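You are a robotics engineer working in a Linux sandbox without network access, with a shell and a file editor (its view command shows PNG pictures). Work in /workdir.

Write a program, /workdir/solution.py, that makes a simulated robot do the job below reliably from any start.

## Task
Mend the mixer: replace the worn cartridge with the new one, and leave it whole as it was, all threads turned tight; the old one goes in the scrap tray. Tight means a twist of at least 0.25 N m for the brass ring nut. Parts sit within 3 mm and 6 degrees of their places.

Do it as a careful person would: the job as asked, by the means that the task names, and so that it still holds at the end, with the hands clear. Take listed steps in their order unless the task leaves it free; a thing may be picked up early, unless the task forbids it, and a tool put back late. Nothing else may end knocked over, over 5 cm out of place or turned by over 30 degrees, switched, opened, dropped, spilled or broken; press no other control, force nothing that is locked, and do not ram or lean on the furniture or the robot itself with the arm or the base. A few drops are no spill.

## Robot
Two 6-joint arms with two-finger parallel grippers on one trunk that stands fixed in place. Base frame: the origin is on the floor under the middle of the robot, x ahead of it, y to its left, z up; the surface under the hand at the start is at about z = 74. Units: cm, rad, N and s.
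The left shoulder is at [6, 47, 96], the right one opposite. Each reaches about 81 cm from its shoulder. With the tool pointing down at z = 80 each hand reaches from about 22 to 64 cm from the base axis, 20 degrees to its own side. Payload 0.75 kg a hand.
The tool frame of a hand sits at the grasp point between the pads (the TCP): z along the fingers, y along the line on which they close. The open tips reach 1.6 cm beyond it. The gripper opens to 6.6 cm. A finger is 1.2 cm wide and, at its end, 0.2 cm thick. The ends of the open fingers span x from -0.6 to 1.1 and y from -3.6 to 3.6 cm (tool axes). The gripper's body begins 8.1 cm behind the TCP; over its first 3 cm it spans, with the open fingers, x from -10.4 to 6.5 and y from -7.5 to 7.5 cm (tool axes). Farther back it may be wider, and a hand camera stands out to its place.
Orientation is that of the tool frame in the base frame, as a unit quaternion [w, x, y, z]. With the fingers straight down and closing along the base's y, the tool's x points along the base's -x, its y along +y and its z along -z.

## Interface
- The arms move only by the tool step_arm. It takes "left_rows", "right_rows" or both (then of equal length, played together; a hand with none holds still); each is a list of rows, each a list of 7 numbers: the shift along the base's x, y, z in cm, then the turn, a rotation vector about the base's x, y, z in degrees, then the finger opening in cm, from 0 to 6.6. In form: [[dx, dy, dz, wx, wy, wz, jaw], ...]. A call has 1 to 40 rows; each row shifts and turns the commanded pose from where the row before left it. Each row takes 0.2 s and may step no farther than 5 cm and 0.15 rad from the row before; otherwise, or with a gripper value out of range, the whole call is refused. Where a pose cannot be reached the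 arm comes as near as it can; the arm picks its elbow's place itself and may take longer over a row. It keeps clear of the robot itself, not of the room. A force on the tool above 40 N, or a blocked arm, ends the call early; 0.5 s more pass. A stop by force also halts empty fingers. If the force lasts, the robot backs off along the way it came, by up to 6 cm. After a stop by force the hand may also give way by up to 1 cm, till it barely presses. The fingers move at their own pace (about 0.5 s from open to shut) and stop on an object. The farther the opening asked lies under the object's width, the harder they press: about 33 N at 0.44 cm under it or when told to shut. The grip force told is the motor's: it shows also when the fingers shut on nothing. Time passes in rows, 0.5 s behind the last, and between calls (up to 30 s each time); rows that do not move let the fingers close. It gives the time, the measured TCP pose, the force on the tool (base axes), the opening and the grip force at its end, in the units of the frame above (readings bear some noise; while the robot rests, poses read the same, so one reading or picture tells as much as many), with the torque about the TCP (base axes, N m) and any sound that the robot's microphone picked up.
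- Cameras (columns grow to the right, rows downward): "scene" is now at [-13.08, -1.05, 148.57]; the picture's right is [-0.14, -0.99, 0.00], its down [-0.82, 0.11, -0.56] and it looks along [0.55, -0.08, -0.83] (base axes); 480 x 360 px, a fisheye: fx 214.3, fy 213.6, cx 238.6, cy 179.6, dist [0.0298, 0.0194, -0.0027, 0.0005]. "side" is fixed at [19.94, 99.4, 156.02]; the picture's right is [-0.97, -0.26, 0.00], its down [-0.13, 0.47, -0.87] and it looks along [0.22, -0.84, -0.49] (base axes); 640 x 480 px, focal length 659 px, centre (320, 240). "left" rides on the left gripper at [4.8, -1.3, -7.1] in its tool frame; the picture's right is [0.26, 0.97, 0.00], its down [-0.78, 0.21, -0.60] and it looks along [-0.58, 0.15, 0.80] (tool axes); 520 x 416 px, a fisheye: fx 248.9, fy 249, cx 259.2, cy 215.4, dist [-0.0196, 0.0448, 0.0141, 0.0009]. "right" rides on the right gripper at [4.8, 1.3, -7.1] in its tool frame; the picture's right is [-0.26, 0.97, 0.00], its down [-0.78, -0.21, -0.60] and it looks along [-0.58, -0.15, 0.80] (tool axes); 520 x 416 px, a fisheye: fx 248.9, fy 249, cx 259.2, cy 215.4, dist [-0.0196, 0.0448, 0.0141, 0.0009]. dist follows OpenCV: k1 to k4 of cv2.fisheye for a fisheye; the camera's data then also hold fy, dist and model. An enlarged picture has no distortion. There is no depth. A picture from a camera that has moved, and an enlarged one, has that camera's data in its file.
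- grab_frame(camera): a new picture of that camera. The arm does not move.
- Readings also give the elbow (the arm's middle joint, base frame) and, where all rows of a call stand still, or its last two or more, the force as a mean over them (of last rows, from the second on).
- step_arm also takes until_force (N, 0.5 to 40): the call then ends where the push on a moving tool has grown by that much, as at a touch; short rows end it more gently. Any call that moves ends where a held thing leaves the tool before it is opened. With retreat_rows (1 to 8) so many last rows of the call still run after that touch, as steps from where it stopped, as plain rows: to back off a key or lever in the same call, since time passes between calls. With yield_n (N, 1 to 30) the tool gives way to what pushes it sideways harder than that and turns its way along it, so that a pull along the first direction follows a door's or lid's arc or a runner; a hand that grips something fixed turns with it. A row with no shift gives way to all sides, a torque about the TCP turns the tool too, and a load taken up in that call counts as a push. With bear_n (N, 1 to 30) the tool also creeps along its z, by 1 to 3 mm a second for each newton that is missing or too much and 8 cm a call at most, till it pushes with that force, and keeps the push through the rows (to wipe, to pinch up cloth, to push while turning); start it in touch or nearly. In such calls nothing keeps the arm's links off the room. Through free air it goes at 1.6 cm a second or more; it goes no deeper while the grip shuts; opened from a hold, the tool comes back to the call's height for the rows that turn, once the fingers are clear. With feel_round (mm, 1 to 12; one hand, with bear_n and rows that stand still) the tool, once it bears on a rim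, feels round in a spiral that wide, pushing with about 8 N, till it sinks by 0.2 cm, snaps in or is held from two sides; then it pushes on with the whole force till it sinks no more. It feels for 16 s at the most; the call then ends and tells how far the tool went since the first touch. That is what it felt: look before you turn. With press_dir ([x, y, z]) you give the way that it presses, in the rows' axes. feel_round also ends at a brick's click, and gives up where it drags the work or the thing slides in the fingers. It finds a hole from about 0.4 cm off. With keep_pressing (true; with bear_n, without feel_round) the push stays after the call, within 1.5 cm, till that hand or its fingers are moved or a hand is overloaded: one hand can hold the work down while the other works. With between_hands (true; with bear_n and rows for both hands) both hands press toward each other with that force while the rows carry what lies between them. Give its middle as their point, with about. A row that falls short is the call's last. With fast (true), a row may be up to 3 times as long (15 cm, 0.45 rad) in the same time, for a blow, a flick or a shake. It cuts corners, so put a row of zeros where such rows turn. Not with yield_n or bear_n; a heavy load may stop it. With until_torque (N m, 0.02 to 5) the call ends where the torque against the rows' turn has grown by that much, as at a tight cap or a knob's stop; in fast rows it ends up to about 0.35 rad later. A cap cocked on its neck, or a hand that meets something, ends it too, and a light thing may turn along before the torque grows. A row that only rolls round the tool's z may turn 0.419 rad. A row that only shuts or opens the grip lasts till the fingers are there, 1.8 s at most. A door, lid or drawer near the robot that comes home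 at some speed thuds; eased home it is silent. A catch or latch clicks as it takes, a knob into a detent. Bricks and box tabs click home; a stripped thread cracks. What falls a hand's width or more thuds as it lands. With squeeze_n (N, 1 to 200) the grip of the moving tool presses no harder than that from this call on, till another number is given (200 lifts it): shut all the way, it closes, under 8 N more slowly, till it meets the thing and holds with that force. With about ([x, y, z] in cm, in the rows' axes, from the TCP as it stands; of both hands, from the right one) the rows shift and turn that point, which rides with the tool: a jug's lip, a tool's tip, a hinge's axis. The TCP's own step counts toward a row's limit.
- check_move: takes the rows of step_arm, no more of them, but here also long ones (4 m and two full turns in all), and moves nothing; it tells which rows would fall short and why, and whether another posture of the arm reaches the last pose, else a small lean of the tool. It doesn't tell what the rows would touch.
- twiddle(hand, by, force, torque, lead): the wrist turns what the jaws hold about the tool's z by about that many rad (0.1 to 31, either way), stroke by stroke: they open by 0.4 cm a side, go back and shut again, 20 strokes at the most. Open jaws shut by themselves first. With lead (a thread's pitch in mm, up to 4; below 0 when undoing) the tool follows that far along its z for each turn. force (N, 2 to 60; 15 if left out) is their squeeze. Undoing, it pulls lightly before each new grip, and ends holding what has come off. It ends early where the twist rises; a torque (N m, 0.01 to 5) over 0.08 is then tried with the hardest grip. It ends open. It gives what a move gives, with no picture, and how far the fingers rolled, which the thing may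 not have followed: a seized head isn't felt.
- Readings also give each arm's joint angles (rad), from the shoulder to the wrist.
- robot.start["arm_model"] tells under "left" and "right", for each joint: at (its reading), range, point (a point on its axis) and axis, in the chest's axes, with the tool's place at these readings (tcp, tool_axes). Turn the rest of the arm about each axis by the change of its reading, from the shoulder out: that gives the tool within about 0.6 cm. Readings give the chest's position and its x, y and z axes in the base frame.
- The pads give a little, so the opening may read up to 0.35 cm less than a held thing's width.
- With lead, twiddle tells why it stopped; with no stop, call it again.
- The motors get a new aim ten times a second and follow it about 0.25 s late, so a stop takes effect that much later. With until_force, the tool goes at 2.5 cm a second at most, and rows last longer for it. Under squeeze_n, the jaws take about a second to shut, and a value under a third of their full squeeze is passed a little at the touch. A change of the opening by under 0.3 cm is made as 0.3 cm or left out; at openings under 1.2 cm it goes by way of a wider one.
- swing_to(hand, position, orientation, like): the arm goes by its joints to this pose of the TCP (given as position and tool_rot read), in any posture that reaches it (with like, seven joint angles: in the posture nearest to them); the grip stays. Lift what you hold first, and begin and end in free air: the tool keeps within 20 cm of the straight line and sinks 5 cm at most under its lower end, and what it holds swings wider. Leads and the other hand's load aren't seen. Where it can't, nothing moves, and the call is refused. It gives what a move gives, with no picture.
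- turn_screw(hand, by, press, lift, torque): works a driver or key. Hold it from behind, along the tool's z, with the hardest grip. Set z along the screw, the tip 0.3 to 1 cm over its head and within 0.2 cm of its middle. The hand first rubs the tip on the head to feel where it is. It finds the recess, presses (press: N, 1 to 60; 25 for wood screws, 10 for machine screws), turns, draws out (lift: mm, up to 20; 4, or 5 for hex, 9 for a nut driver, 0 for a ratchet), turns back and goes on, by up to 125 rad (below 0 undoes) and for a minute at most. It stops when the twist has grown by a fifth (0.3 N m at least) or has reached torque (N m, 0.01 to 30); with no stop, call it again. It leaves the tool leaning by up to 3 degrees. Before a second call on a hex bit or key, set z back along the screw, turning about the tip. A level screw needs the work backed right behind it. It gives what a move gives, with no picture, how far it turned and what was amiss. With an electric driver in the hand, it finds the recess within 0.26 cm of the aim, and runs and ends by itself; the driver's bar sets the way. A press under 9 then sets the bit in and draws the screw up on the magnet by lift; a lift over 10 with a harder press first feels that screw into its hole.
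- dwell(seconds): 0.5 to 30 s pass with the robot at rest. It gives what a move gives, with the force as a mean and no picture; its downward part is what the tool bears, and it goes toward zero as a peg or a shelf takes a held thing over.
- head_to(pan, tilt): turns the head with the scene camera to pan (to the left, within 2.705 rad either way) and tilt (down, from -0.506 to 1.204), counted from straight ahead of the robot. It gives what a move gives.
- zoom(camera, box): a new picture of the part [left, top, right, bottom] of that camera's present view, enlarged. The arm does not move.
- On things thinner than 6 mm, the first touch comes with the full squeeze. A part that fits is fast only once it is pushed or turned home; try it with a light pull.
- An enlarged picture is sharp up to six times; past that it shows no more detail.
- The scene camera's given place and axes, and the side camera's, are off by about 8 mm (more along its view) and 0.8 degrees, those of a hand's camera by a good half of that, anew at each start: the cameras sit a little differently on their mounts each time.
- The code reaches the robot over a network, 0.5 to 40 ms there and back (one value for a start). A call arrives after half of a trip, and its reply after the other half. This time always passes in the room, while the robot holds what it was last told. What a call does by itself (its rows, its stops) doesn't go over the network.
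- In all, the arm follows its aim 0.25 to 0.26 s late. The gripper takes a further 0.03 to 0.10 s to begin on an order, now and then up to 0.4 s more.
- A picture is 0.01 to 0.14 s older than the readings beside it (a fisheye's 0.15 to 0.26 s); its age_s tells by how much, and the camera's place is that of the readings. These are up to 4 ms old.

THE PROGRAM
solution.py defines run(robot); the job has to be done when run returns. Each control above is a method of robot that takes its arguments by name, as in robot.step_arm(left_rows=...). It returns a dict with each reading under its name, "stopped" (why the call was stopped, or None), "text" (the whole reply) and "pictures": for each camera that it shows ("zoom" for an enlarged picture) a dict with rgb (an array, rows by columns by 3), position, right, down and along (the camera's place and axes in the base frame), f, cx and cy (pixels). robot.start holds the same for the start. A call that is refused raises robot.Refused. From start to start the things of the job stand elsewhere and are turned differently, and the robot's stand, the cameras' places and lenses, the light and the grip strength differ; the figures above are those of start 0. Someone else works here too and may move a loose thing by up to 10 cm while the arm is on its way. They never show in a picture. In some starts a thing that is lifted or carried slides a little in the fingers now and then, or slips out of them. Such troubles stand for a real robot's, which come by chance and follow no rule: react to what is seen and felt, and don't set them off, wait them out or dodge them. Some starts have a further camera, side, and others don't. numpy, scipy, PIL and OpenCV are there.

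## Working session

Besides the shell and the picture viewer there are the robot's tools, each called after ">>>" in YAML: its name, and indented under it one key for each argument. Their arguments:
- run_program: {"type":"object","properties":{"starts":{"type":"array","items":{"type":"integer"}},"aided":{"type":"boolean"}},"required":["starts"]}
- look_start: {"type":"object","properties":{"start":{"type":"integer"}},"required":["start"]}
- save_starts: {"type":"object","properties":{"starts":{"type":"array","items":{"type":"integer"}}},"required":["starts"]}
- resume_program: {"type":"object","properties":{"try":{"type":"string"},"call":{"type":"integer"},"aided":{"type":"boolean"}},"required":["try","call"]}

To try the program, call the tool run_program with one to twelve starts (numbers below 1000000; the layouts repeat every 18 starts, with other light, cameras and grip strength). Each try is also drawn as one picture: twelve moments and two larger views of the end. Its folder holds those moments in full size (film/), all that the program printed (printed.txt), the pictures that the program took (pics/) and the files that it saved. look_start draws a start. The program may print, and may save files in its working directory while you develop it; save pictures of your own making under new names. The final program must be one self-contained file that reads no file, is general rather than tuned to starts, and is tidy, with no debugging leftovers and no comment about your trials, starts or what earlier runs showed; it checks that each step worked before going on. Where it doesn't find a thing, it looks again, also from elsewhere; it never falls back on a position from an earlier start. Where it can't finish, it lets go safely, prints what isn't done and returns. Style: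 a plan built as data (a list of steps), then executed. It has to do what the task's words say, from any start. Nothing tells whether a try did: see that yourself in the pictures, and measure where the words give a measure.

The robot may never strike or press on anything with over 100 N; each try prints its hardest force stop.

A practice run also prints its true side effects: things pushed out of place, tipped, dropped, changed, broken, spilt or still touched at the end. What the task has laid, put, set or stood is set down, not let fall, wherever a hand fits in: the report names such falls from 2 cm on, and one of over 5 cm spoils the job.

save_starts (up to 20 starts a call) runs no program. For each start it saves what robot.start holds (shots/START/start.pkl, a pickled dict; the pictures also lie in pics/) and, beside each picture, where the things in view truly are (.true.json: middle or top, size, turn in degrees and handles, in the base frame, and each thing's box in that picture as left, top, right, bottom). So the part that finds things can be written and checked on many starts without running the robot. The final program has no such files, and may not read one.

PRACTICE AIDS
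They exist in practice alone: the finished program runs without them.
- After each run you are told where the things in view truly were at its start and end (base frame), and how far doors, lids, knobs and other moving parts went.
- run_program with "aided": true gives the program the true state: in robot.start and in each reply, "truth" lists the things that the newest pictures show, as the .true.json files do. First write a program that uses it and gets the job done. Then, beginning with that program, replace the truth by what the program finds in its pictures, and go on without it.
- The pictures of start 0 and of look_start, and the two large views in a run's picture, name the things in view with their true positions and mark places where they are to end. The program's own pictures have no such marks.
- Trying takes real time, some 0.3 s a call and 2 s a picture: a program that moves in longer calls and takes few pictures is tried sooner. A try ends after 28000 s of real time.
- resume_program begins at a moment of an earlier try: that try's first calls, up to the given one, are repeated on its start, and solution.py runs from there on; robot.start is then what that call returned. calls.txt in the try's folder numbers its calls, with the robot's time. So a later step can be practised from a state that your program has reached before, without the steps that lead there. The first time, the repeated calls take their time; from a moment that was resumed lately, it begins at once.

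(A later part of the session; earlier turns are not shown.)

```bash
cd /workdir; ls; ls runs runs/008_start4 runs/008_start4/*/ | head -100; wc -l src/*.py dev/*.py; cat build.sh
```

```text
__pycache__
build.sh
dev
mont.py
pics
runs
shots
solution.py
src
start0
runs:
002_start0
003_start0
004_start9
005_start17
005_start4
005_start9
006_start1
006_start3
006_start8
006_start9
007_start2
007_start9
008_start4

runs/008_start4:
calls.txt
film
film.png
log.txt
pics
printed.txt
s0.pkl
s0.png
s1.pkl
s1.png
s2.pkl
s2.png
s3.pkl
s3.png
solution.py
v00.pkl
v00.png
v01.pkl
v01.png
v02.pkl
v02.png
v03.pkl
v03.png
v04.pkl
v04.png
v05.pkl
v05.png
v06.pkl
v06.png
v07.pkl
v07.png

runs/008_start4/film/:
00_0s.png
01_8s.png
02_8s.png
03_14s.png
04_14s.png
05_19s.png
06_19s.png
07_24s.png
08_24s.png
09_31s.png
10_31s.png
11_32s.png

runs/008_start4/pics/:
000_left.json
000_left.png
000_right.json
000_right.png
000_scene.json
000_scene.png
000_side.json
000_side.png
002_right.json
002_right.png
004_right.json
004_right.png
010_right.json
010_right.png
018_right.json
018_right.png
019_zoom.json
019_zoom.png
022_right.json
022_right.png
025_side.json
025_side.png
028_side.json
028_side.png
032_side.json
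032_side.png
035_side.json
035_side.png
036_right.json
036_right.png
037_zoom.json
037_zoom.png
039_right.json
039_right.png
040_zoom.json
040_zoom.png
043_right.json
   91 src/a_math.py
  235 src/b_vision.py
   75 src/c_shapes.py
  212 src/d_arm.py
   51 dev/aid.py
   42 dev/ba1.py
   24 dev/cal1.py
   27 dev/cal2.py
   10 dev/cal3.py
   27 dev/e1.py
   32 dev/e2.py
   19 dev/e3.py
   22 dev/e4.py
   26 dev/fing1.py
   32 dev/fing2.py
   14 dev/fing3.py
   14 dev/fr1.py
   13 dev/fr2.py
   43 dev/geo1.py
   28 dev/geo2.py
   19 dev/kin.py
   54 dev/lib0.py
   16 dev/plot.py
   10 dev/s1.py
  124 dev/track.py
   57 dev/vis0.py
 1317 total
#!/bin/bash
cd /workdir; cat src/*.py "$@" > solution.py; python3 -m py_compile solution.py
```

```bash
cd /workdir; cat src/a_math.py src/b_vision.py
```

```text
import cv2
import numpy as np
from scipy.spatial.transform import Rotation

inv, norm = np.linalg.inv, np.linalg.norm
UP = np.array([0.0, 0.0, 1.0])
RNG = np.random.default_rng(0)


class Trouble(Exception):
    """A step did not work."""


# ---------------------------------------------------------------- geometry

def unit(v):
    return v / (norm(v, axis=-1, keepdims=True) + 1e-12)


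def frame(rot=np.eye(3), at=(0, 0, 0)):
    pose = np.eye(4)
    pose[:3, :3], pose[:3, 3] = rot, at
    return pose


def turn(vector):
    return Rotation.from_rotvec(vector).as_matrix()


def turn_of(rot):
    return Rotation.from_matrix(rot).as_rotvec()


def twist(step):
    return frame(turn(step[3:]), step[:3])


def untwist(pose):
    return np.r_[pose[:3, 3], turn_of(pose[:3, :3])]


def shift(x=0.0, y=0.0, z=0.0):
    return frame(at=(x, y, z))


def spin(degrees):
    return frame(turn(UP * np.radians(degrees)))


def apply(pose, points):
    return np.asarray(points, float) @ pose[:3, :3].T + pose[:3, 3]


def adjoint(pose):
    rot, both = pose[:3, :3], np.zeros((6, 6))
    both[:3, :3] = both[3:, 3:] = rot
    both[:3, 3:] = np.cross(pose[:3, 3], rot.T).T
    return both


def spread(cm, degrees):
    """Covariance of a pose from its deviations along and about three axes."""
    return np.diag(np.r_[np.ones(3) * cm, np.radians(np.ones(3) * degrees)] ** 2)


def carry(cov, pose):
    return adjoint(pose) @ cov @ adjoint(pose).T


def squared_up(axes):
    u, _, v = np.linalg.svd(np.array(axes, float).T)
    return u @ v


def heading(pose):
    return np.degrees(np.arctan2(pose[1, 0], pose[0, 0]))


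def lean(pose):
    return np.degrees(np.arccos(np.clip(pose[2, 2], -1, 1)))


def wrap(degrees, period=360):
    return (degrees + period / 2) % period - period / 2


def upright(at, yaw=0.0):
    return shift(*at) @ spin(yaw)


DOWN = frame(np.diag([-1.0, 1.0, -1.0]))     # the tool pointing down, its camera looking along x


# ---------------------------------------------------------------- pictures

class View:
    """A picture with its lens; points are in the camera's own axes."""

    def __init__(self, picture):
        self.rgb = picture["rgb"]
        self.size = np.array(self.rgb.shape[1::-1])
        self.focal = np.array([picture["f"], picture.get("fy", picture["f"])], float)
        self.centre = np.array([picture["cx"], picture["cy"]]) - 0.5
        self.dist = picture["dist"] if picture.get("model") == "fisheye" else None
        self.told = frame(squared_up([picture[k] for k in ("right", "down", "along")]), picture["position"])
        self.pose = self.told
        self.log = cv2.GaussianBlur(np.log(self.rgb.astype(np.float32) + 25), (0, 0), 0.6)
        self.hidden = np.zeros(self.rgb.shape[:2], bool)
        if self.dist is not None:
            black = cv2.erode((self.rgb.max(2) < 8).astype(np.uint8), np.ones((5, 5)))
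            rows, cols = np.indices(black.shape)
            black[np.hypot(cols - self.centre[0], rows - self.centre[1]) < 0.45 * self.size[0]] = 0
            self.hidden = cv2.dilate(black, np.ones((15, 15))) > 0

    def bend(self, angle):
        return angle * np.polyval(np.r_[self.dist[::-1], 1], angle * angle)

    def pixels(self, points):
        if self.dist is None:
            return self.centre + self.focal * points[..., :2] / np.maximum(points[..., 2:], 1e-2)
        off = norm(points[..., :2], axis=-1, keepdims=True) + 1e-9
        angle = np.minimum(np.arctan2(off, points[..., 2:]), 1.6)
        return self.centre + self.focal * points[..., :2] / off * self.bend(angle)

    def rays(self, pixels):
        flat = (np.asarray(pixels, float) - self.centre) / self.focal
        if self.dist is None:
            return unit(np.concatenate([flat, np.ones_like(flat[..., :1])], -1))
        off, angles = norm(flat, axis=-1, keepdims=True) + 1e-9, np.linspace(0, 1.6, 800)
        angle = np.interp(off, np.maximum.accumulate(self.bend(angles)), angles)
        return np.concatenate([flat / off * np.sin(angle), np.cos(angle)], -1)

    def project(self, points):
        return self.pixels(apply(inv(self.pose), points))

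    def on_plane(self, pixels, z):
        rays, eye = self.rays(pixels) @ self.pose[:3, :3].T, self.pose[:3, 3]
        return eye + rays * (z - eye[2]) / np.minimum(rays[..., 2:], -1e-3)

    def shows(self, pixels):
        inside = ((pixels > 2) & (pixels < self.size - 3)).all(-1)
        at = np.clip(np.round(pixels), 0, self.size - 1).astype(int)
        return inside & ~self.hidden[at[..., 1], at[..., 0]]

    def sample(self, image, pixels):
        pixels = pixels.astype(np.float32)
        return cv2.remap(image, pixels[..., 0], pixels[..., 1], cv2.INTER_LINEAR, borderMode=cv2.BORDER_REPLICATE)

    def hide(self, points, margin):
        """Leave out the convex outline of these points (camera's axes) from now on."""
        hull = cv2.convexHull(np.clip(self.pixels(points), -3000, 3000).round().astype(np.int32))
        mask = cv2.fillConvexPoly(np.zeros(self.hidden.shape, np.uint8), hull, 1)
        self.hidden = self.hidden | (cv2.polylines(mask, [hull], True, 1, 2 * margin) > 0)


# ---------------------------------------------------------------- fitting outlines
# A shape is a function of the eye's place. It gives its visible edges as (points, directions, kind).
# Each edge runs counter-clockwise round its inside as the eye sees it; kind tells what the inside is.

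def line(a, b, count):
    a, b = np.array(a, float), np.array(b, float)
    return a + (b - a) * (np.arange(count)[:, None] + 0.5) / count, np.tile(unit(b - a), (count, 1))


def arc(radius, z, middle, half, count):
    angle = middle + half * (2 * (np.arange(count) + 0.5) / count - 1)
    cos, sin = np.cos(angle), np.sin(angle)
    return np.c_[radius * cos, radius * sin, np.full(count, z)], np.c_[-sin, cos, 0 * cos]


def flanks(a, b, radius, eye, count):
    """The two outlines of a round bar from a to b."""
    a, b = np.array(a, float), np.array(b, float)
    along = unit(b - a)
    toward = eye - a - along * ((eye - a) @ along)
    cos = min(radius / norm(toward), 1.0)
    mid, side = radius * cos * unit(toward), radius * np.sqrt(1 - cos ** 2) * np.cross(along, unit(toward))
    return [line(a + mid + side, b + mid + side, count), line(b + mid - side, a + mid - side, count)]


def behind_bar(points, eye, a, b, radius):
    a, b = np.array(a, float), np.array(b, float)
    along, start, way = unit(b - a), points - a, eye - points
    z, dz = start @ along, way @ along + 1e-9
    start, way = start - np.outer(z, along), way - np.outer(dz, along)
    aa, bb = (way * way).sum(1) + 1e-12, (start * way).sum(1)
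    disc = bb * bb - aa * ((start * start).sum(1) - radius ** 2)
    root, ends = np.sqrt(np.maximum(disc, 0)), np.sort([-z / dz, (norm(b - a) - z) / dz], axis=0)
    first = np.maximum(np.maximum((-bb - root) / aa, ends[0]), 0)
    return (disc > 0) & (np.minimum(np.minimum((root - bb) / aa, ends[1]), 1) > first)


def unhidden(edges, eye, bars):
    left = []
    for points, directions, kind in edges:
        free = np.ones(len(points), bool)
        for bar in bars:
            free &= ~behind_bar(points, eye, *bar)
        left.append((points[free], directions[free], kind))
    return left


KINDS = {"dark": (0.33, 0.33, 0.33), "light": (-0.33, -0.33, -0.33), "blue": (0.6, 0.0, -0.6),
         "red": (-0.8, 0.8, 0.0), "brass": (-0.4, -0.5, 0.9), "grey": (0.9, 0.0, -0.9)}


def edge_strength(slopes, kind):
    if kind == "any":
        return norm(slopes, axis=-1) / 1.73
    return np.maximum(slopes @ np.array(KINDS[kind], np.float32), 0)


def pixel_rates(view, pose, points):
    """Pixels of points, and how they move with a twist of the pose."""
    pixels, rates = view.pixels(apply(pose, points)), np.empty((len(points), 2, 6))
    for k, axis in enumerate(np.eye(3) * 1e-4):
        rates[:, :, k] = view.pixels(apply(pose, points + axis)) - pixels
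        rates[:, :, k + 3] = view.pixels(apply(pose, points + np.cross(axis, points))) - pixels
    return pixels, rates * 1e4


class Probe:
    """The edge strengths across a shape's outline, up to some pixels to each side."""

    def __init__(self, view, pose, shape, reach):
        edges = [edge for edge in shape(inv(pose)[:3, 3]) if len(edge[0])]
        points, directions = (np.vstack([edge[k] for edge in edges] + [np.zeros((1, 3))]) for k in (0, 1))
        kinds = np.array([kind for some, _, kind in edges for _ in some] + [""])
        pixels, rates = pixel_rates(view, pose, points)
        along = unit(np.einsum("nij,nj->ni", rates[:, :, :3], directions))
        across = np.c_[-along[:, 1], along[:, 0]]
        steps = np.arange(-reach - 1, reach + 1.01, 0.5)
        spots = pixels[:, None] + steps[:, None] * across[:, None]
        colours = sum(view.sample(view.log, spots + k * along[:, None]) for k in range(-2, 3)) / 5
        slopes = colours[:, 2:] - colours[:, :-2]
        strength = np.zeros(slopes.shape[:2])
        for kind in set(kinds) - {""}:
            strength[kinds == kind] = edge_strength(slopes[kinds == kind], kind)
        strength *= view.shows(spots[:, 1:-1])
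        seen = view.shows(pixels) & (kinds != "")
        self.pixels, self.across, self.steps = pixels[seen], across[seen], steps[1:-1]
        self.rates, self.strength = np.einsum("ni,nik->nk", across, rates)[seen], strength[seen]
        self.peaks, mid = np.zeros_like(self.strength), self.strength[:, 1:-1]
        self.peaks[:, 1:-1] = mid * (mid >= self.strength[:, :-2]) * (mid > self.strength[:, 2:])
        self.count = int(seen.sum())


def clearness(strength, level=0.04):
    return strength ** 2 / (strength ** 2 + level ** 2)


def likely_poses(view, guess, cov, shape):
    """A few poses near the guess at which many edges of the picture lie on the outline."""
    probe = Probe(view, guess, shape, 1)
    if probe.count < 8:
        return [guess]
    play = np.sqrt(np.einsum("ni,ij,nj->n", probe.rates, cov, probe.rates))
    probe = Probe(view, guess, shape, np.clip(np.ceil(3 * np.percentile(play, 90)), 4, 70))
    values, vectors = np.linalg.eigh(cov)
    scale = vectors * np.sqrt(np.maximum(values, 0))
    rates, clear, rows = probe.rates @ scale, clearness(probe.peaks), np.arange(probe.count)
    metric = rates.T @ rates / probe.count + 1e-9 * np.eye(6)
    trials, width = np.vstack([np.zeros(6), 1.2 * RNG.normal(size=(2500, 6))]), max(0.3 * np.median(play), 1.0)
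    while True:
        half = int(6 * width)
        padded, merit = np.pad(clear, ((0, 0), (half, half))), np.zeros_like(clear)
        for k in range(2 * half + 1):
            merit = np.maximum(merit, padded[:, k:k + clear.shape[1]] * np.exp(-(k - half) ** 2 / (8 * width ** 2)))
        merit[:, [0, -1]] = 0
        stride = 1.5 * np.linalg.cholesky(inv(6 * metric / width ** 2 + 4 * np.eye(6)))
        for _ in range(4):
            at = np.clip(np.round((trials @ rates.T - probe.steps[0]) * 2).astype(int), 0, clear.shape[1] - 1)
            ranked = trials[np.argsort(0.5 * (trials ** 2).sum(1) - merit[rows, at].sum(1))[:400]]
            apart, free, best = ranked @ np.linalg.cholesky(metric), np.ones(len(ranked), bool), []
            while free.any() and len(best) < 20:
                best.append(np.argmax(free))
                free &= norm(apart - apart[best[-1]], axis=1) > width
            best = ranked[best]
            trials = np.vstack([best, np.repeat(best, 40, 0) + RNG.normal(size=(40 * len(best), 6)) @ stride.T])
        if width <= 1.0:
            return [guess @ twist(scale @ trial) for trial in best[:4]]
        width = max(width / 2, 1.0)


class Fit:
    """A shape's pose in the camera's axes, drawn to the nearest edges of the picture."""

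    def __init__(self, view, pose, guess, cov, shape):
        self.pose, self.info, self.score, self.share, self.count = pose, np.zeros((6, 6)), 0.0, 0.0, 0
        prior = inv(cov)
        for reach in (3, 2, 2, 1.5):
            probe = Probe(view, self.pose, shape, 3)
            if probe.count < 6:
                return
            merit = clearness(probe.peaks, 0.06) * np.exp(-(probe.steps / reach) ** 2)
            rows, at = np.arange(probe.count), np.clip(merit.argmax(1), 1, len(probe.steps) - 2)
            a, b, c = (probe.strength[rows, at + k] for k in (-1, 0, 1))
            offsets = probe.steps[at] + np.clip(0.25 * (a - c) / np.minimum(a - 2 * b + c, -1e-9), -0.3, 0.3)
            clear = (merit.max(1) > 0.02) * clearness(b)
            strayed, step = untwist(inv(guess) @ self.pose), np.zeros(6)
            for _ in range(5):
                misses = offsets - probe.rates @ step
                weighted = probe.rates.T * clear / (1 + (misses / (0.3 * reach)) ** 2) ** 2 / 0.8 ** 2
                step = np.linalg.solve(weighted @ probe.rates + prior, weighted @ offsets - prior @ strayed)
            self.pose = self.pose @ twist(step)
        self.info, self.count = weighted @ probe.rates, probe.count
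        self.pixels, self.matches = probe.pixels, clear * np.exp(-0.5 * (misses / 0.6) ** 2)
        strayed = untwist(inv(guess) @ self.pose)
        self.score, self.share = self.matches.sum() - 0.5 * strayed @ prior @ strayed, self.matches.mean()


def fit(view, guess, cov, shape):
    fits = [Fit(view, pose, guess, cov, shape) for pose in likely_poses(view, guess, cov, shape)]
    return max(fits, key=lambda one: one.score)


def pinned(view, guess, cov, points, pixels, slack):
    """The guess and its covariance, given that these points show at these pixels."""
    pose = guess
    for _ in range(5):
        seen, rates = pixel_rates(view, pose, points)
        rates = rates.reshape(-1, 6) / slack
        narrowed = inv(inv(cov) + rates.T @ rates)
        pull = rates.T @ (pixels - seen).ravel() / slack - inv(cov) @ untwist(inv(guess) @ pose)
        pose = pose @ twist(narrowed @ pull)
    return pose, narrowed
```

```bash
cd /workdir; cat src/c_shapes.py src/d_arm.py
```

```text
# ---------------------------------------------------------------- the things (cm)

TABLE = 74.0
BLOCK = (4.975, 7.475, 4.5)
SPOUT = ((0, 0, 6.385), (18.5, 0, 13.01))
DOTS = np.array([[0, -0.7, 18.03], [0, 0.7, 18.03]])


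def finger_shape(gap):
    edges = []
    for side in (1, -1):
        near, far = np.array([0.861, side * gap / 2, 1.6]), np.array([-0.101, side * gap / 2, 1.6])
        outer = near + [0, side * 0.234, 0]
        out, back = np.array([0.208, side * 0.413, -1]), np.array([-0.356, side * 0.098, -1])
        for points, directions in (line(outer + 0.15 * out, outer + 2.2 * out, 14),
                                   line(far + 5 * back, far + 0.2 * back, 20),
                                   line(0.85 * far + 0.15 * near, 0.15 * far + 0.85 * near, 6)):
            edges.append((points, -side * directions, "dark"))
    return lambda eye: edges


def finger_hulls(gap):
    wedge = np.array([[0.86, 0, 1.6], [-0.1, 0, 1.6], [0.86, 0.24, 1.6], [-0.1, 0.24, 1.6], [-3.2, 0.85, -7],
                      [1.9, 0.5, -3.4], [1.9, 2.3, -3.4], [1.9, 2.4, -7]])
    knuckle = np.array([[x, y, z] for x, z in ((1.6, -2.5), (2.6, -3.2), (3.1, -4.3), (2.8, -6.3), (0, -6.3))
                        for y in (0.5, 2.5)])
    for side in (1, -1):
        for part in (wedge, knuckle):
            part = (part + [0, gap / 2, 0]) * [1, side, 1]
            yield np.vstack([part * k + part[:, None] * (1 - k) for k in (0, 0.25, 0.5)]).reshape(-1, 3)


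def mixer_shape(stage):
    def shape(eye):
        toward, (bx, by, top) = np.arctan2(eye[1], eye[0]), BLOCK
        corners, edges = [(bx, -by, top), (bx, by, top), (-bx, by, top), (-bx, -by, top)], []
        for k, count in enumerate((26, 18, 26, 18)):
            points, directions = line(corners[k], corners[(k + 1) % 4], count)
            edges.append((points, directions, "dark" if (eye - points[0]) @ np.cross(directions[0], UP) < 0 else "any"))
        edges.append((*arc(2.89, top + 0.06, toward, 1.6, 20), "light"))
        high = 14.1 if stage in ("lever", "dome") else 11.1
        edges += [(*flank, "any") for flank in flanks((0, 0, 5.5), (0, 0, high), 2.6, eye, 10)]
        bars = [((0, 0, top), (0, 0, high + 0.1), 2.55)]
        if stage == "lever":
            edges.append((*arc(2.09, 17.87, toward + np.pi, 1.64, 24), "dark"))
            edges += [(*flank, "any") for flank in flanks((0, 0, 15.8), (0, 0, 17.7), 2.1, eye, 4)]
            bars += [((0, 0, 15), (0, 0, 17.8), 2.03), ((2, 0, 17.3), (8.7, 0, 18.8), 0.9)]
        a, b = np.array(SPOUT)
        spout = [(*flank, "any") for flank in flanks(a + 0.19 * (b - a), a + 0.84 * (b - a), 1.1, eye, 24)]
        return unhidden(edges, eye, bars + [(*SPOUT, 1.25)]) + unhidden(spout, eye, bars)
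    return shape


def blobs(mask, least):
    count, _, stats, middles = cv2.connectedComponentsWithStats(mask.astype(np.uint8))
    return [(middles[k], stats[k, cv2.CC_STAT_AREA]) for k in range(1, count) if stats[k, cv2.CC_STAT_AREA] >= least]


def dot_pairs(view):
    """Pixels of a red and a blue dot side by side on black, the likeliest first."""
    colours = cv2.GaussianBlur(view.rgb.astype(np.float32), (0, 0), 0.7) + 8
    red, green, blue = colours.transpose(2, 0, 1)
    pairs = []
    for a, area_a in blobs(red > 1.7 * np.maximum(green, blue), 3):
        for b, area_b in blobs(blue > 1.55 * red, 3):
            step, size = b - a, np.sqrt(area_a + area_b)
            if 0.9 * size < norm(step) < 5 * size and 0.2 < area_a / area_b < 5:
                across = np.array([-step[1], step[0]])
                spots = np.array([[(a + b) / 2 + i * step + j * across for i in (-0.5, 0, 0.5) for j in (-0.45, 0.45)]])
                ground = view.sample(colours, spots)[0]
                blackness = ground.mean() + 3 * abs(ground[:, 0] - ground[:, 2]).mean() + 3 * ground.mean(1).std()
                pairs.append((blackness, np.array([a, b])))
    return [pair for blackness, pair in sorted(pairs, key=lambda one: one[0]) if blackness < 170]


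# ---------------------------------------------------------------- the arms

JOINTS = [0, 1, 3, 4, 5, 6]
PLAY = np.radians([0.3, 1.4, 0.7, 0.45, 0.45, 0.35])      # each joint's dead band from friction
OPEN = 6.6


class Arm:
    """One arm, moved by the true pose of its tool.

    The joints' zero errors, the base's error and the camera's seat are learnt from pictures (a Kalman filter).
    """

    def __init__(self, robot, name):
        start, self.robot, self.name = robot.start, robot, name
        model, chest = start["arm_model"][name], np.array(start["chest position"])
        chest = frame(squared_up(start["chest axes"]), chest)
        self.zero, self.limits = np.array(model["at"])[JOINTS], np.array(model["range"])[JOINTS]
        self.points = apply(chest, np.array(model["point"])[JOINTS])
        self.axes = unit(np.array(model["axis"])[JOINTS]) @ chest[:3, :3].T
        self.tool = chest @ frame(squared_up(model["tool_axes"]), model["tcp"])
        self.note(start)
        self.seat = inv(self.read) @ View(start["pictures"][name]).told
        self.aim, self.slack, self.jaw = self.read, PLAY / 2, OPEN
        self.anchor, self.errors, self.learnt_at = np.eye(4), np.zeros(18), self.joints
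        self.cov = np.diag(np.r_[np.radians([2.5, 2, 2.5, 5, 3.5, 4]) ** 2,
                                 np.diag(spread((1.2, 1.2, 0.5), (0.2, 0.2, 2.0))), np.diag(spread(0.55, 0.35))])

    # -- kinematics

    def forward(self, joints):
        pose, points, axes = np.eye(4), [], []
        for angle, point, axis in zip(joints - self.zero, self.points, self.axes):
            points.append(apply(pose, point))
            axes.append(pose[:3, :3] @ axis)
            rot = turn(axis * angle)
            pose = pose @ frame(rot, point - rot @ point)
        pose, axes = pose @ self.tool, np.array(axes)
        return pose, np.r_[np.cross(axes, pose[:3, 3] - np.array(points)).T, axes.T]

    def inverse(self, goal, joints):
        """Joint angles for a pose, near the given ones; None if there are none."""
        for _ in range(60):
            pose, rates = self.forward(joints)
            miss = np.r_[goal[:3, 3] - pose[:3, 3], turn_of(goal[:3, :3] @ pose[:3, :3].T)]
            if abs(miss).max() < 1e-5:
                return joints
            step = np.linalg.lstsq(rates, miss, rcond=1e-7)[0]
            joints = joints + step * min(1.0, 0.35 / abs(step).max())
            joints[2] = max(joints[2], 0.05)
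        return None

    def base(self, errors):
        return self.anchor @ twist(errors[6:12]) @ inv(self.anchor)

    def true_pose(self, joints, errors=None):
        errors = self.errors if errors is None else errors
        return self.base(errors) @ self.forward(joints + errors[:6])[0]

    def joints_for(self, pose, near=None):
        joints = self.inverse(inv(self.base(self.errors)) @ pose, (self.joints if near is None else near) + self.errors[:6])
        return None if joints is None else joints - self.errors[:6]

    def eye(self, errors=None):
        """The camera's pose in the tool's axes."""
        return self.seat @ twist((self.errors if errors is None else errors)[12:])

    @property
    def pose(self):
        return self.true_pose(self.joints)

    def note(self, reply):
        self.reply = reply
        w, x, y, z = reply[self.name + "_tool_rot"]
        self.read = frame(Rotation.from_quat([x, y, z, w]).as_matrix(), reply[self.name + "_position"])
        self.joints = self.joints_at(self.read, np.array(reply[self.name + "_joint angles"])[JOINTS])
        self.gap, self.grip_force = reply[self.name + "_finger_gap"], reply[self.name + "_gripper_force"]
        self.force = np.array(reply[self.name + "_ft_force"])
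        self.torque = np.array(reply[self.name + "_wrist_torque"])

    def joints_at(self, read, rough):
        joints = self.inverse(read, rough)
        return rough if joints is None or abs(joints - rough).max() > 0.03 else joints

    # -- learning from pictures

    def rates(self, pose_of):
        """How a pose that depends on the errors moves with them, as a twist in its own axes."""
        back = inv(pose_of(self.errors))
        return np.array([untwist(back @ pose_of(self.errors + step)) for step in 1e-5 * np.eye(18)]).T * 1e5

    def learn(self, pose_of, found):
        """Take in a fit of something whose pose in the camera's axes is pose_of(errors)."""
        noise = inv(found.info + inv(spread(30.0, 200.0))) + spread(0.015, 0.06)
        before = self.errors
        for _ in range(3):
            rates = self.rates(pose_of)
            gain = self.cov @ rates.T @ inv(rates @ self.cov @ rates.T + noise)
            miss = untwist(inv(pose_of(self.errors)) @ found.pose) + rates @ (self.errors - before)
            self.errors = before + gain @ miss
        kept = np.eye(18) - gain @ rates
        self.cov = kept @ self.cov @ kept.T + gain @ noise @ gain.T

    def look(self, box=None):
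        """A picture from the hand, with the fingers left out."""
        if box is None:
            view = View(self.robot.grab_frame(camera=self.name)["pictures"][self.name])
        else:
            view = View(self.robot.zoom(camera=self.name, box=box)["pictures"]["zoom"])
        view.joints, view.gap = self.joints_at(view.told @ inv(self.seat), self.joints), self.gap
        moved = abs(view.joints - self.learnt_at)[:5].sum()
        self.cov[:6, :6] += np.diag(np.radians([0.1, 0.2, 0.25, 0.3, 0.3, 0.3]) ** 2) * (0.03 + min(moved, 1.0))
        self.learnt_at = view.joints
        view.bare = view.hidden
        self.place(view)
        return view

    def place(self, view):
        view.pose, view.hidden = self.true_pose(view.joints) @ self.eye(), view.bare
        for hull in finger_hulls(view.gap):
            view.hide(apply(inv(self.eye()), hull), 3)

    def learn_seat(self, view):
        def pose_of(errors):
            return inv(self.eye(errors))
        rates, view.hidden = self.rates(pose_of), view.bare
        found = fit(view, pose_of(self.errors), rates @ self.cov @ rates.T + spread(0.02, 0.05), finger_shape(view.gap))
        if found.share > 0.55:
            self.learn(pose_of, found)
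        self.place(view)
        return found.share > 0.55

    def learn_place(self, view, mixer, shape, dots=None):
        def pose_of(errors):
            return inv(self.true_pose(view.joints, errors) @ self.eye(errors)) @ mixer
        rates = self.rates(pose_of)
        guess, cov = pose_of(self.errors), 2 * rates @ self.cov @ rates.T + spread(0.04, 0.15)
        if dots is not None:
            guess, cov = pinned(view, guess, cov, DOTS, dots, 1.0)
        found = fit(view, guess, cov, shape)
        good = found.score > 25 and found.share > 0.35
        if good:
            self.learn(pose_of, found)
            view.pose = self.true_pose(view.joints) @ self.eye()
        return good

    # -- moving

    def play(self, rows, **options):
        """One step_arm call; the aim and the slack in the joints are kept track of."""
        before, aim = self.joints, self.aim
        rows = [[float(v) for v in row] for row in rows]
        reply = self.robot.step_arm(**{self.name + "_rows": rows}, **options)
        self.note(reply)
        self.jaw = rows[-1][6]
        if reply["stopped"] or "bear_n" in options or "yield_n" in options:
            self.aim, self.slack = self.read, PLAY / 2
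            return reply
        for row in rows:
            self.aim = frame(turn(np.radians(row[3:6])) @ self.aim[:3, :3], self.aim[:3, 3] + row[:3])
        old, new = self.inverse(aim, before), self.inverse(self.aim, self.joints)
        if old is not None and new is not None:
            self.slack = np.clip(self.slack + new - old - (self.joints - before), 0, PLAY)
        return reply

    def rows_to(self, aims, pace, jaw=None):
        rows, last = [], self.aim
        for aim in aims:
            step, swing = aim[:3, 3] - last[:3, 3], np.degrees(turn_of(aim[:3, :3] @ last[:3, :3].T))
            count = int(max(norm(step) / pace, norm(swing) / 8.4)) + 1
            rows += [[*step / count, *swing / count, self.jaw if jaw is None else jaw]] * count
            last = aim
        return rows

    def aim_for(self, joints, way):
        """The aim that brings the joints to these angles, coming the given way."""
        lag = self.inverse(self.aim, self.joints)
        lag = np.zeros(6) if lag is None else lag - self.joints
        wanted = np.where(way > 0, PLAY, 0)
        return self.forward(joints + lag + (wanted - self.slack) * np.clip(abs(way) / 0.0015 - 0.4, 0, 0.9))[0]

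    def go(self, *poses, pace=2.5, jaw=None, **options):
        """Move through true poses, along straight lines."""
        joints, last, path = self.joints, self.pose, [self.joints]
        for pose in poses:
            step, swing = pose[:3, 3] - last[:3, 3], turn_of(pose[:3, :3] @ last[:3, :3].T)
            count = int(max(norm(step) / (0.9 * max(pace, 2.5)), norm(swing) / 0.13)) + 1
            for part in np.arange(1, count + 1) / count:
                joints = self.joints_for(frame(turn(swing * part) @ last[:3, :3], last[:3, 3] + step * part), joints)
                if joints is None:
                    raise Trouble("a pose is out of the %s arm's reach" % self.name)
                path.append(joints)
            last = pose
        rows = self.rows_to([self.aim_for(b, b - a) for a, b in zip(path, path[1:])], pace, jaw)
        for first in range(0, len(rows), 40):
            reply = self.play(rows[first:first + 40], **options)
            if reply["stopped"]:
                break
        return reply

    def settle(self, pose, within=0.06, tries=5):
        """Bring the tool finely to a true pose in free air."""
        for _ in range(tries):
            miss = untwist(inv(pose) @ self.pose)
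            if norm(miss[:2]) < within and abs(miss[2]) < 3 * within and np.degrees(norm(miss[3:])) < 8 * within:
                break
            self.go(pose)

    def grip(self, jaw, **options):
        return self.play([[0] * 6 + [jaw]] * 2, **options)
```

```bash
cd /workdir; cat dev/aid.py dev/e4.py; cat runs/008_start4/log.txt
```

```text
import pickle, sys
from PIL import Image
np.set_printoptions(precision=2, suppress=True, linewidth=200)
LOG = open('log.txt', 'w')
def log(*a): print(*a, file=LOG, flush=True)
class Spy:
    def __init__(s, robot):
        s.r = robot; s.start = robot.start; s.Refused = robot.Refused; s.truth = {}; s.n = 0; s.take(robot.start); s.last = robot.start
    def take(s, r):
        for t in r.get('truth') or []:
            if 'centre' in t: s.truth[t['name']] = t
    def __getattr__(s, name):
        f = getattr(s.r, name)
        def call(**kw):
            r = f(**kw); s.n += 1; s.take(r)
            if 'clock' in r and name != 'head_to':
                s.last = r
                h = kw.get('hand') or ('left' if 'left_rows' in kw else 'right')
                std = ('clock', 'left_', 'right_', 'chest', 'head pan', 'left joints', 'right joints')
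                ex = ' | '.join(l for l in r['text'].split('\n') if not l.startswith(std))
                o = {k: v for k, v in kw.items() if not k.endswith('rows') and k != 'hand'}
                rows = np.array(kw.get(h + '_rows', [[0] * 7]))
                log(f"  #{s.n} {name[:4]} {h[0]} n{len(rows)} d{rows[:,:3].sum(0)} w{rows[:,3:6].sum(0).round(1)} {o or ''} t={r['clock']} p={r[h+'_position']} F={r[h+'_ft_force']} Tz={r[h+'_wrist_torque'][2]} gap={r[h+'_finger_gap']} gf={r[h+'_gripper_force']} {r['stopped'] or ''} {ex}")
            return r
        return call
    def tr(s, *names):
        for n, t in s.truth.items():
            if any(a in n for a in names): log('      TRUE', n, t['centre'], t['size'], 'yaw', t['yaw'], 'tilt', t['tilt'], t['foot_top_z'])
def draw(view, *fits, scale=1):
    im = view.rgb.copy(); im[view.hidden] = im[view.hidden] * 0.8 + np.array([0, 0, 40])
    im = cv2.resize(im, None, fx=scale, fy=scale, interpolation=cv2.INTER_CUBIC)
    for f in fits:
        if f.count:
            for u, g in zip(f.pixels, f.matches): cv2.circle(im, tuple(int(a) for a in np.round(((u + .5) * scale - .5) * 16)), 14, (int(255 * (1 - g)), int(255 * g), 0), -1, cv2.LINE_AA, 4)
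    return im
_fit = fit
FITS = []
def fit(view, guess, cov, shape):
    f = _fit(view, guess, cov, shape); FITS.append(f); view.fits = getattr(view, 'fits', []) + [f]; return f
def keep(view, name, **extra):
    Image.fromarray(draw(view, *getattr(view, 'fits', []))).save(name + '.png')
    d = {k: v for k, v in view.__dict__.items() if k not in ('log', 'fits')}; d.update(extra)
    pickle.dump(d, open(name + '.pkl', 'wb'))
def pstr(T):
    return f"{T[:3,3]} z{np.degrees(T[:2,2]).round(1)} yaw {heading(T):.1f}"
def side(robot, name, pt, half):
    p = robot.start['pictures'].get('side') or robot.grab_frame(camera='side')['pictures']['side']
    v = View(p); u = v.project(np.array(pt, float)); k = half * p['f'] / norm(np.array(pt) - p['position'])
    v = View(robot.zoom(camera='side', box=[int(u[0] - k * 4 / 3), int(u[1] - k), int(u[0] + k * 4 / 3), int(u[1] + k)])['pictures']['zoom']); keep(v, name)
def run(robot):
    robot = Spy(robot); m = robot.truth['dome cover']['centre']; M = upright((m[0], m[1], 74), -35)
    A = Arm(robot, 'right'); A.anchor = M; k = [0]
    def see(stage, dots=False, learn=True):
        v = A.look()
        if dots: A.learn_seat(v)
        p0 = A.pose
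        ok = A.learn_place(v, M, mixer_shape(stage), dot_pairs(v)[0] if dots else None) if learn else None
        log('SEE', k[0], stage, ok, f'{FITS[-1].score:.0f} {FITS[-1].share:.2f}', 'tool', pstr(inv(M) @ A.pose @ DOWN), 'corr', (A.pose - p0)[:3, 3], np.degrees(turn_of(A.pose[:3, :3] @ p0[:3, :3].T)))
        keep(v, f'v{k[0]:02d}', M=M, stage=stage, eye=A.eye()); k[0] += 1
    at = lambda z, yaw=0, back=0: M @ spin(yaw) @ shift(-back, 0, z) @ DOWN
    A.go(at(27, 30, 3)); see('lever', True)
    A.go(at(23, 70)); see('lever', True)
    A.go(at(22, 0)); A.settle(at(22, 0)); see('lever')
    log(np.degrees(A.errors[:6]), A.errors[6:9], A.eye()[:3, 3])
    A.go(at(17.4), pace=1); A.settle(at(17.4)); see('lever'); side(robot, 's0', apply(M, (0, 0, 16)), 8)
    A.grip(0); see('lever'); robot.tr('lever')
    for i in range(8):
        A.play([[0, 0, .25, 0, 0, 0, 0]] * 2); robot.grab_frame(camera='side') if i % 2 else 0; robot.tr('lever')
    see('dome'); side(robot, 's1', apply(M, (0, 0, 18)), 8)
    A.go(A.pose @ shift(z=-2)); see('dome'); side(robot, 's2', apply(M, (0, 0, 18)), 8); robot.tr('lever')
    A.go(at(23, 0, 8)); see('dome'); side(robot, 's3', apply(M, (0, 0, 16)), 5)
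  #1 step r n7 d[ 5.1  12.85 -5.35] w[ 0.2 -0.3 -5.3]  t=2.2 p=[38.92, -11.76, 100.4] F=[-11.1, -12.5, -5.6] Tz=0.02 gap=6.61 gf=0.0  
SEE 0 lever True 98 0.61 tool [-2.55 -2.04 26.69] z[2.5 0.6] yaw 27.8 corr [-0.18 -0.44  0.29] [ 1.6   1.91 -2.3 ]
  #3 step r n6 d[ 3.52  0.18 -4.1 ] w[-1.9 -1.6 42.5]  t=4.9 p=[42.18, -11.56, 96.38] F=[-12.3, -11.2, -2.9] Tz=-0.02 gap=6.61 gf=0.0  
SEE 1 lever True 91 0.59 tool [-0.24  0.27 22.68] z[0.8 0.1] yaw 69.4 corr [-0.09  0.4   0.03] [ 0.22  0.04 -0.62]
  #5 step r n10 d[-0.12 -0.51 -0.99] w[  2.1  -2.6 -69.2]  t=8.1 p=[42.44, -12.0, 95.15] F=[8.1, 7.9, 3.7] Tz=-0.06 gap=6.61 gf=0.1  
  #6 step r n1 d[-0.26  0.01  0.81] w[ 1.3  0.6 -0.3]  t=8.8 p=[42.09, -11.86, 95.12] F=[6.3, 6.5, -3.3] Tz=0.06 gap=6.61 gf=0.1  
  #7 step r n1 d[ 0.15 -0.02  0.6 ] w[ 0.9 -0.6  0. ]  t=9.7 p=[42.14, -11.89, 95.57] F=[13.3, 13.0, 0.7] Tz=-0.04 gap=6.61 gf=0.0  
  #8 step r n1 d[0.12 0.02 0.27] w[ 0.3 -0.3  0. ]  t=10.4 p=[42.19, -11.89, 95.74] F=[3.3, 3.7, -5.7] Tz=0.01 gap=6.61 gf=0.1  
SEE 2 lever True 68 0.47 tool [ 0.05  0.02 21.93] z[-0.1  0.2] yaw -0.1 corr [ 0.06 -0.05 -0.1 ] [-0.4   0.1  -0.07]
[-0.54 -0.26 -0.59  2.52  1.21  5.98] [ 0.38 -0.01 -0.33] [ 4.92  0.55 -6.53]
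  #10 step r n7 d[-0.13 -0.05 -5.75] w[-0.7  0.9  0.3]  t=12.9 p=[42.24, -11.91, 91.84] F=[2.0, 2.5, 6.1] Tz=0.06 gap=6.61 gf=0.1  
  #11 step r n1 d[-0.2   0.03 -0.62] w[-0.4  0.7  0.1]  t=13.6 p=[42.14, -11.9, 91.17] F=[-0.1, -0.8, 2.9] Tz=0.03 gap=6.61 gf=0.0  
  #12 step r n1 d[0.08 0.09 0.28] w[-0.2 -0.4  0.1]  t=14.3 p=[42.07, -11.95, 91.03] F=[-3.6, -5.1, -0.5] Tz=0.04 gap=6.61 gf=0.1  
  #13 step r n1 d[0.07 0.1  1.15] w[ 0.8 -1.1  0. ]  t=15.1 p=[42.1, -11.98, 91.04] F=[4.3, 4.9, -3.6] Tz=-0.01 gap=6.61 gf=0.1  
  #14 step r n1 d[0.03 0.12 0.18] w[ 0.3 -0.3  0.3]  t=15.8 p=[42.14, -11.89, 91.06] F=[10.2, 10.7, -2.3] Tz=-0.09 gap=6.61 gf=0.0  
  #15 step r n1 d[-0.11 -0.06  0.13] w[ 0.2  0.4 -0. ]  t=16.5 p=[42.02, -11.86, 91.19] F=[9.3, 8.9, -3.6] Tz=0.01 gap=6.61 gf=0.1  
SEE 3 lever True 70 0.53 tool [-0.02 -0.02 17.2 ] z[-0.1  0.2] yaw 0.6 corr [ 0.03 -0.05 -0.17] [-0.21  0.04  0.17]
  #18 step r n2 d[0. 0. 0.] w[0. 0. 0.]  t=19.1 p=[42.03, -11.82, 91.32] F=[0.8, -0.4, -6.0] Tz=0.02 gap=4.09 gf=32.7  
SEE 4 lever True 61 0.53 tool [-0.04  0.02 17.35] z[-0.1 -0.1] yaw 0.5 corr [0.   0.   0.02] [ 0.02 -0.    0.08]
      TRUE mixer lever [44.6, -13.8, 91.4] [4.2, 10.6, 3.8] yaw -125.0 tilt 0 [89.5, 93.4]
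  #20 step r n2 d[0.  0.  0.5] w[0. 0. 0.]  t=20.6 p=[42.01, -11.83, 91.33] F=[-5.5, -5.4, -15.5] Tz=0.08 gap=4.09 gf=33.3  
      TRUE mixer lever [44.6, -13.8, 91.4] [4.2, 10.6, 3.8] yaw -125.0 tilt 0 [89.5, 93.4]
  #21 step r n2 d[0.  0.  0.5] w[0. 0. 0.]  t=21.5 p=[41.99, -11.84, 91.99] F=[8.7, 8.5, -5.3] Tz=-0.01 gap=4.06 gf=33.1  heard: pop
      TRUE mixer lever [44.6, -13.9, 92.1] [4.2, 10.6, 3.8] yaw -125.0 tilt 0 [90.2, 94.0]
  #23 step r n2 d[0.  0.  0.5] w[0. 0. 0.]  t=22.5 p=[41.99, -11.84, 92.18] F=[5.3, 5.7, -10.4] Tz=0.03 gap=4.06 gf=33.0  
      TRUE mixer lever [44.6, -13.8, 92.3] [4.2, 10.6, 3.8] yaw -125.0 tilt 0 [90.3, 94.2]
  #24 step r n2 d[0.  0.  0.5] w[0. 0. 0.]  t=23.4 p=[41.88, -11.93, 92.77] F=[2.2, 1.7, -6.8] Tz=0.0 gap=4.06 gf=33.2  
      TRUE mixer lever [44.5, -14.0, 92.9] [4.2, 10.6, 3.8] yaw -125.0 tilt 1 [90.9, 94.8]
  #26 step r n2 d[0.  0.  0.5] w[0. 0. 0.]  t=24.3 p=[41.93, -11.87, 93.3] F=[3.5, 2.6, -6.9] Tz=0.0 gap=4.06 gf=33.0  
      TRUE mixer lever [44.5, -13.9, 93.4] [4.2, 10.6, 3.8] yaw -125.0 tilt 1 [91.5, 95.4]
  #27 step r n2 d[0.  0.  0.5] w[0. 0. 0.]  t=25.2 p=[41.95, -11.85, 93.86] F=[1.3, 1.8, -7.9] Tz=-0.01 gap=4.06 gf=32.8  
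      TRUE mixer lever [44.5, -13.9, 94.0] [4.2, 10.6, 3.8] yaw -125.0 tilt 1 [92.0, 95.9]
  #29 step r n2 d[0.  0.  0.5] w[0. 0. 0.]  t=26.2 p=[41.92, -11.91, 94.23] F=[1.4, 1.9, -8.5] Tz=-0.02 gap=4.06 gf=32.3  
      TRUE mixer lever [44.5, -13.9, 94.3] [4.2, 10.6, 3.8] yaw -125.0 tilt 1 [92.4, 96.3]
  #30 step r n2 d[0.  0.  0.5] w[0. 0. 0.]  t=27.1 p=[41.89, -11.91, 94.74] F=[1.9, 2.0, -8.0] Tz=-0.01 gap=4.06 gf=32.8  
      TRUE mixer lever [44.5, -13.9, 94.9] [4.2, 10.6, 3.8] yaw -125.0 tilt 1 [92.9, 96.8]
SEE 5 dome True 70 0.46 tool [-0.16 -0.13 20.76] z[0.2 0.7] yaw 0.9 corr [-0.    0.07 -0.02] [0.11 0.01 0.34]
  #34 step r n1 d[-0.1  -0.11  2.2 ] w[-0.   0.  -0.1]  t=28.7 p=[41.92, -11.91, 96.95] F=[1.9, 0.3, -7.2] Tz=0.0 gap=4.06 gf=32.6  
SEE 6 dome False 50 0.33 tool [-0.14 -0.14 22.97] z[0.2 0.5] yaw 1.2 corr [0. 0. 0.] [0. 0. 0.]
      TRUE mixer lever [44.5, -13.9, 97.1] [4.2, 10.6, 3.8] yaw -125.0 tilt 1 [95.1, 99.1]
  #37 step r n4 d[-6.16  5.25 -0.39] w[ 0.5 -0.2 -1. ]  t=31.1 p=[35.77, -6.65, 97.45] F=[-4.3, -6.3, -6.6] Tz=0.03 gap=4.06 gf=33.1  
SEE 7 dome False 38 0.31 tool [-8.21  0.08 23.47] z[-0.2 -0.2] yaw 0.5 corr [0. 0. 0.] [0. 0. 0.]
```

```bash
cd /workdir; python3 mont.py /tmp/m.png 4 520 runs/008_start4/v0*.png; python3 mont.py /tmp/m2.png 2 640 runs/008_start4/s?.png; cat runs/008_start4/calls.txt | cut -c1-150 | tail -25; cat mont.py
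```

```text
15 16.5 s step_arm
16 16.5 s grab_frame
17 17.2 s zoom
18 19.1 s step_arm
19 19.1 s grab_frame
20 20.6 s step_arm
21 21.5 s step_arm
22 21.5 s grab_frame
23 22.5 s step_arm
24 23.4 s step_arm
25 23.4 s grab_frame
26 24.3 s step_arm
27 25.2 s step_arm
28 25.2 s grab_frame
29 26.2 s step_arm
30 27.1 s step_arm
31 27.1 s grab_frame
32 27.1 s grab_frame
33 27.6 s zoom
34 28.7 s step_arm
35 28.7 s grab_frame
36 29.3 s zoom
37 31.1 s step_arm
38 31.1 s grab_frame
39 31.6 s zoom
import sys
from PIL import Image, ImageDraw
def mont(files, out, cols=3, size=None, labels=True):
    ims=[Image.open(f).convert('RGB') for f in files]
    if size: ims=[im.resize((size,int(im.height*size/im.width)),Image.LANCZOS) for im in ims]
    w=max(i.width for i in ims); h=max(i.height for i in ims)
    rows=(len(ims)+cols-1)//cols
    M=Image.new('RGB',(w*cols,h*rows))
    for k,im in enumerate(ims):
        if labels: ImageDraw.Draw(im).text((3,3),'/'.join(files[k].split('/')[-3:])[-45:],fill=(255,255,0))
        M.paste(im,((k%cols)*w,(k//cols)*h))
    M.save(out)
if __name__=='__main__':
    mont(sys.argv[4:],sys.argv[1],int(sys.argv[2]),int(sys.argv[3]) or None)
```

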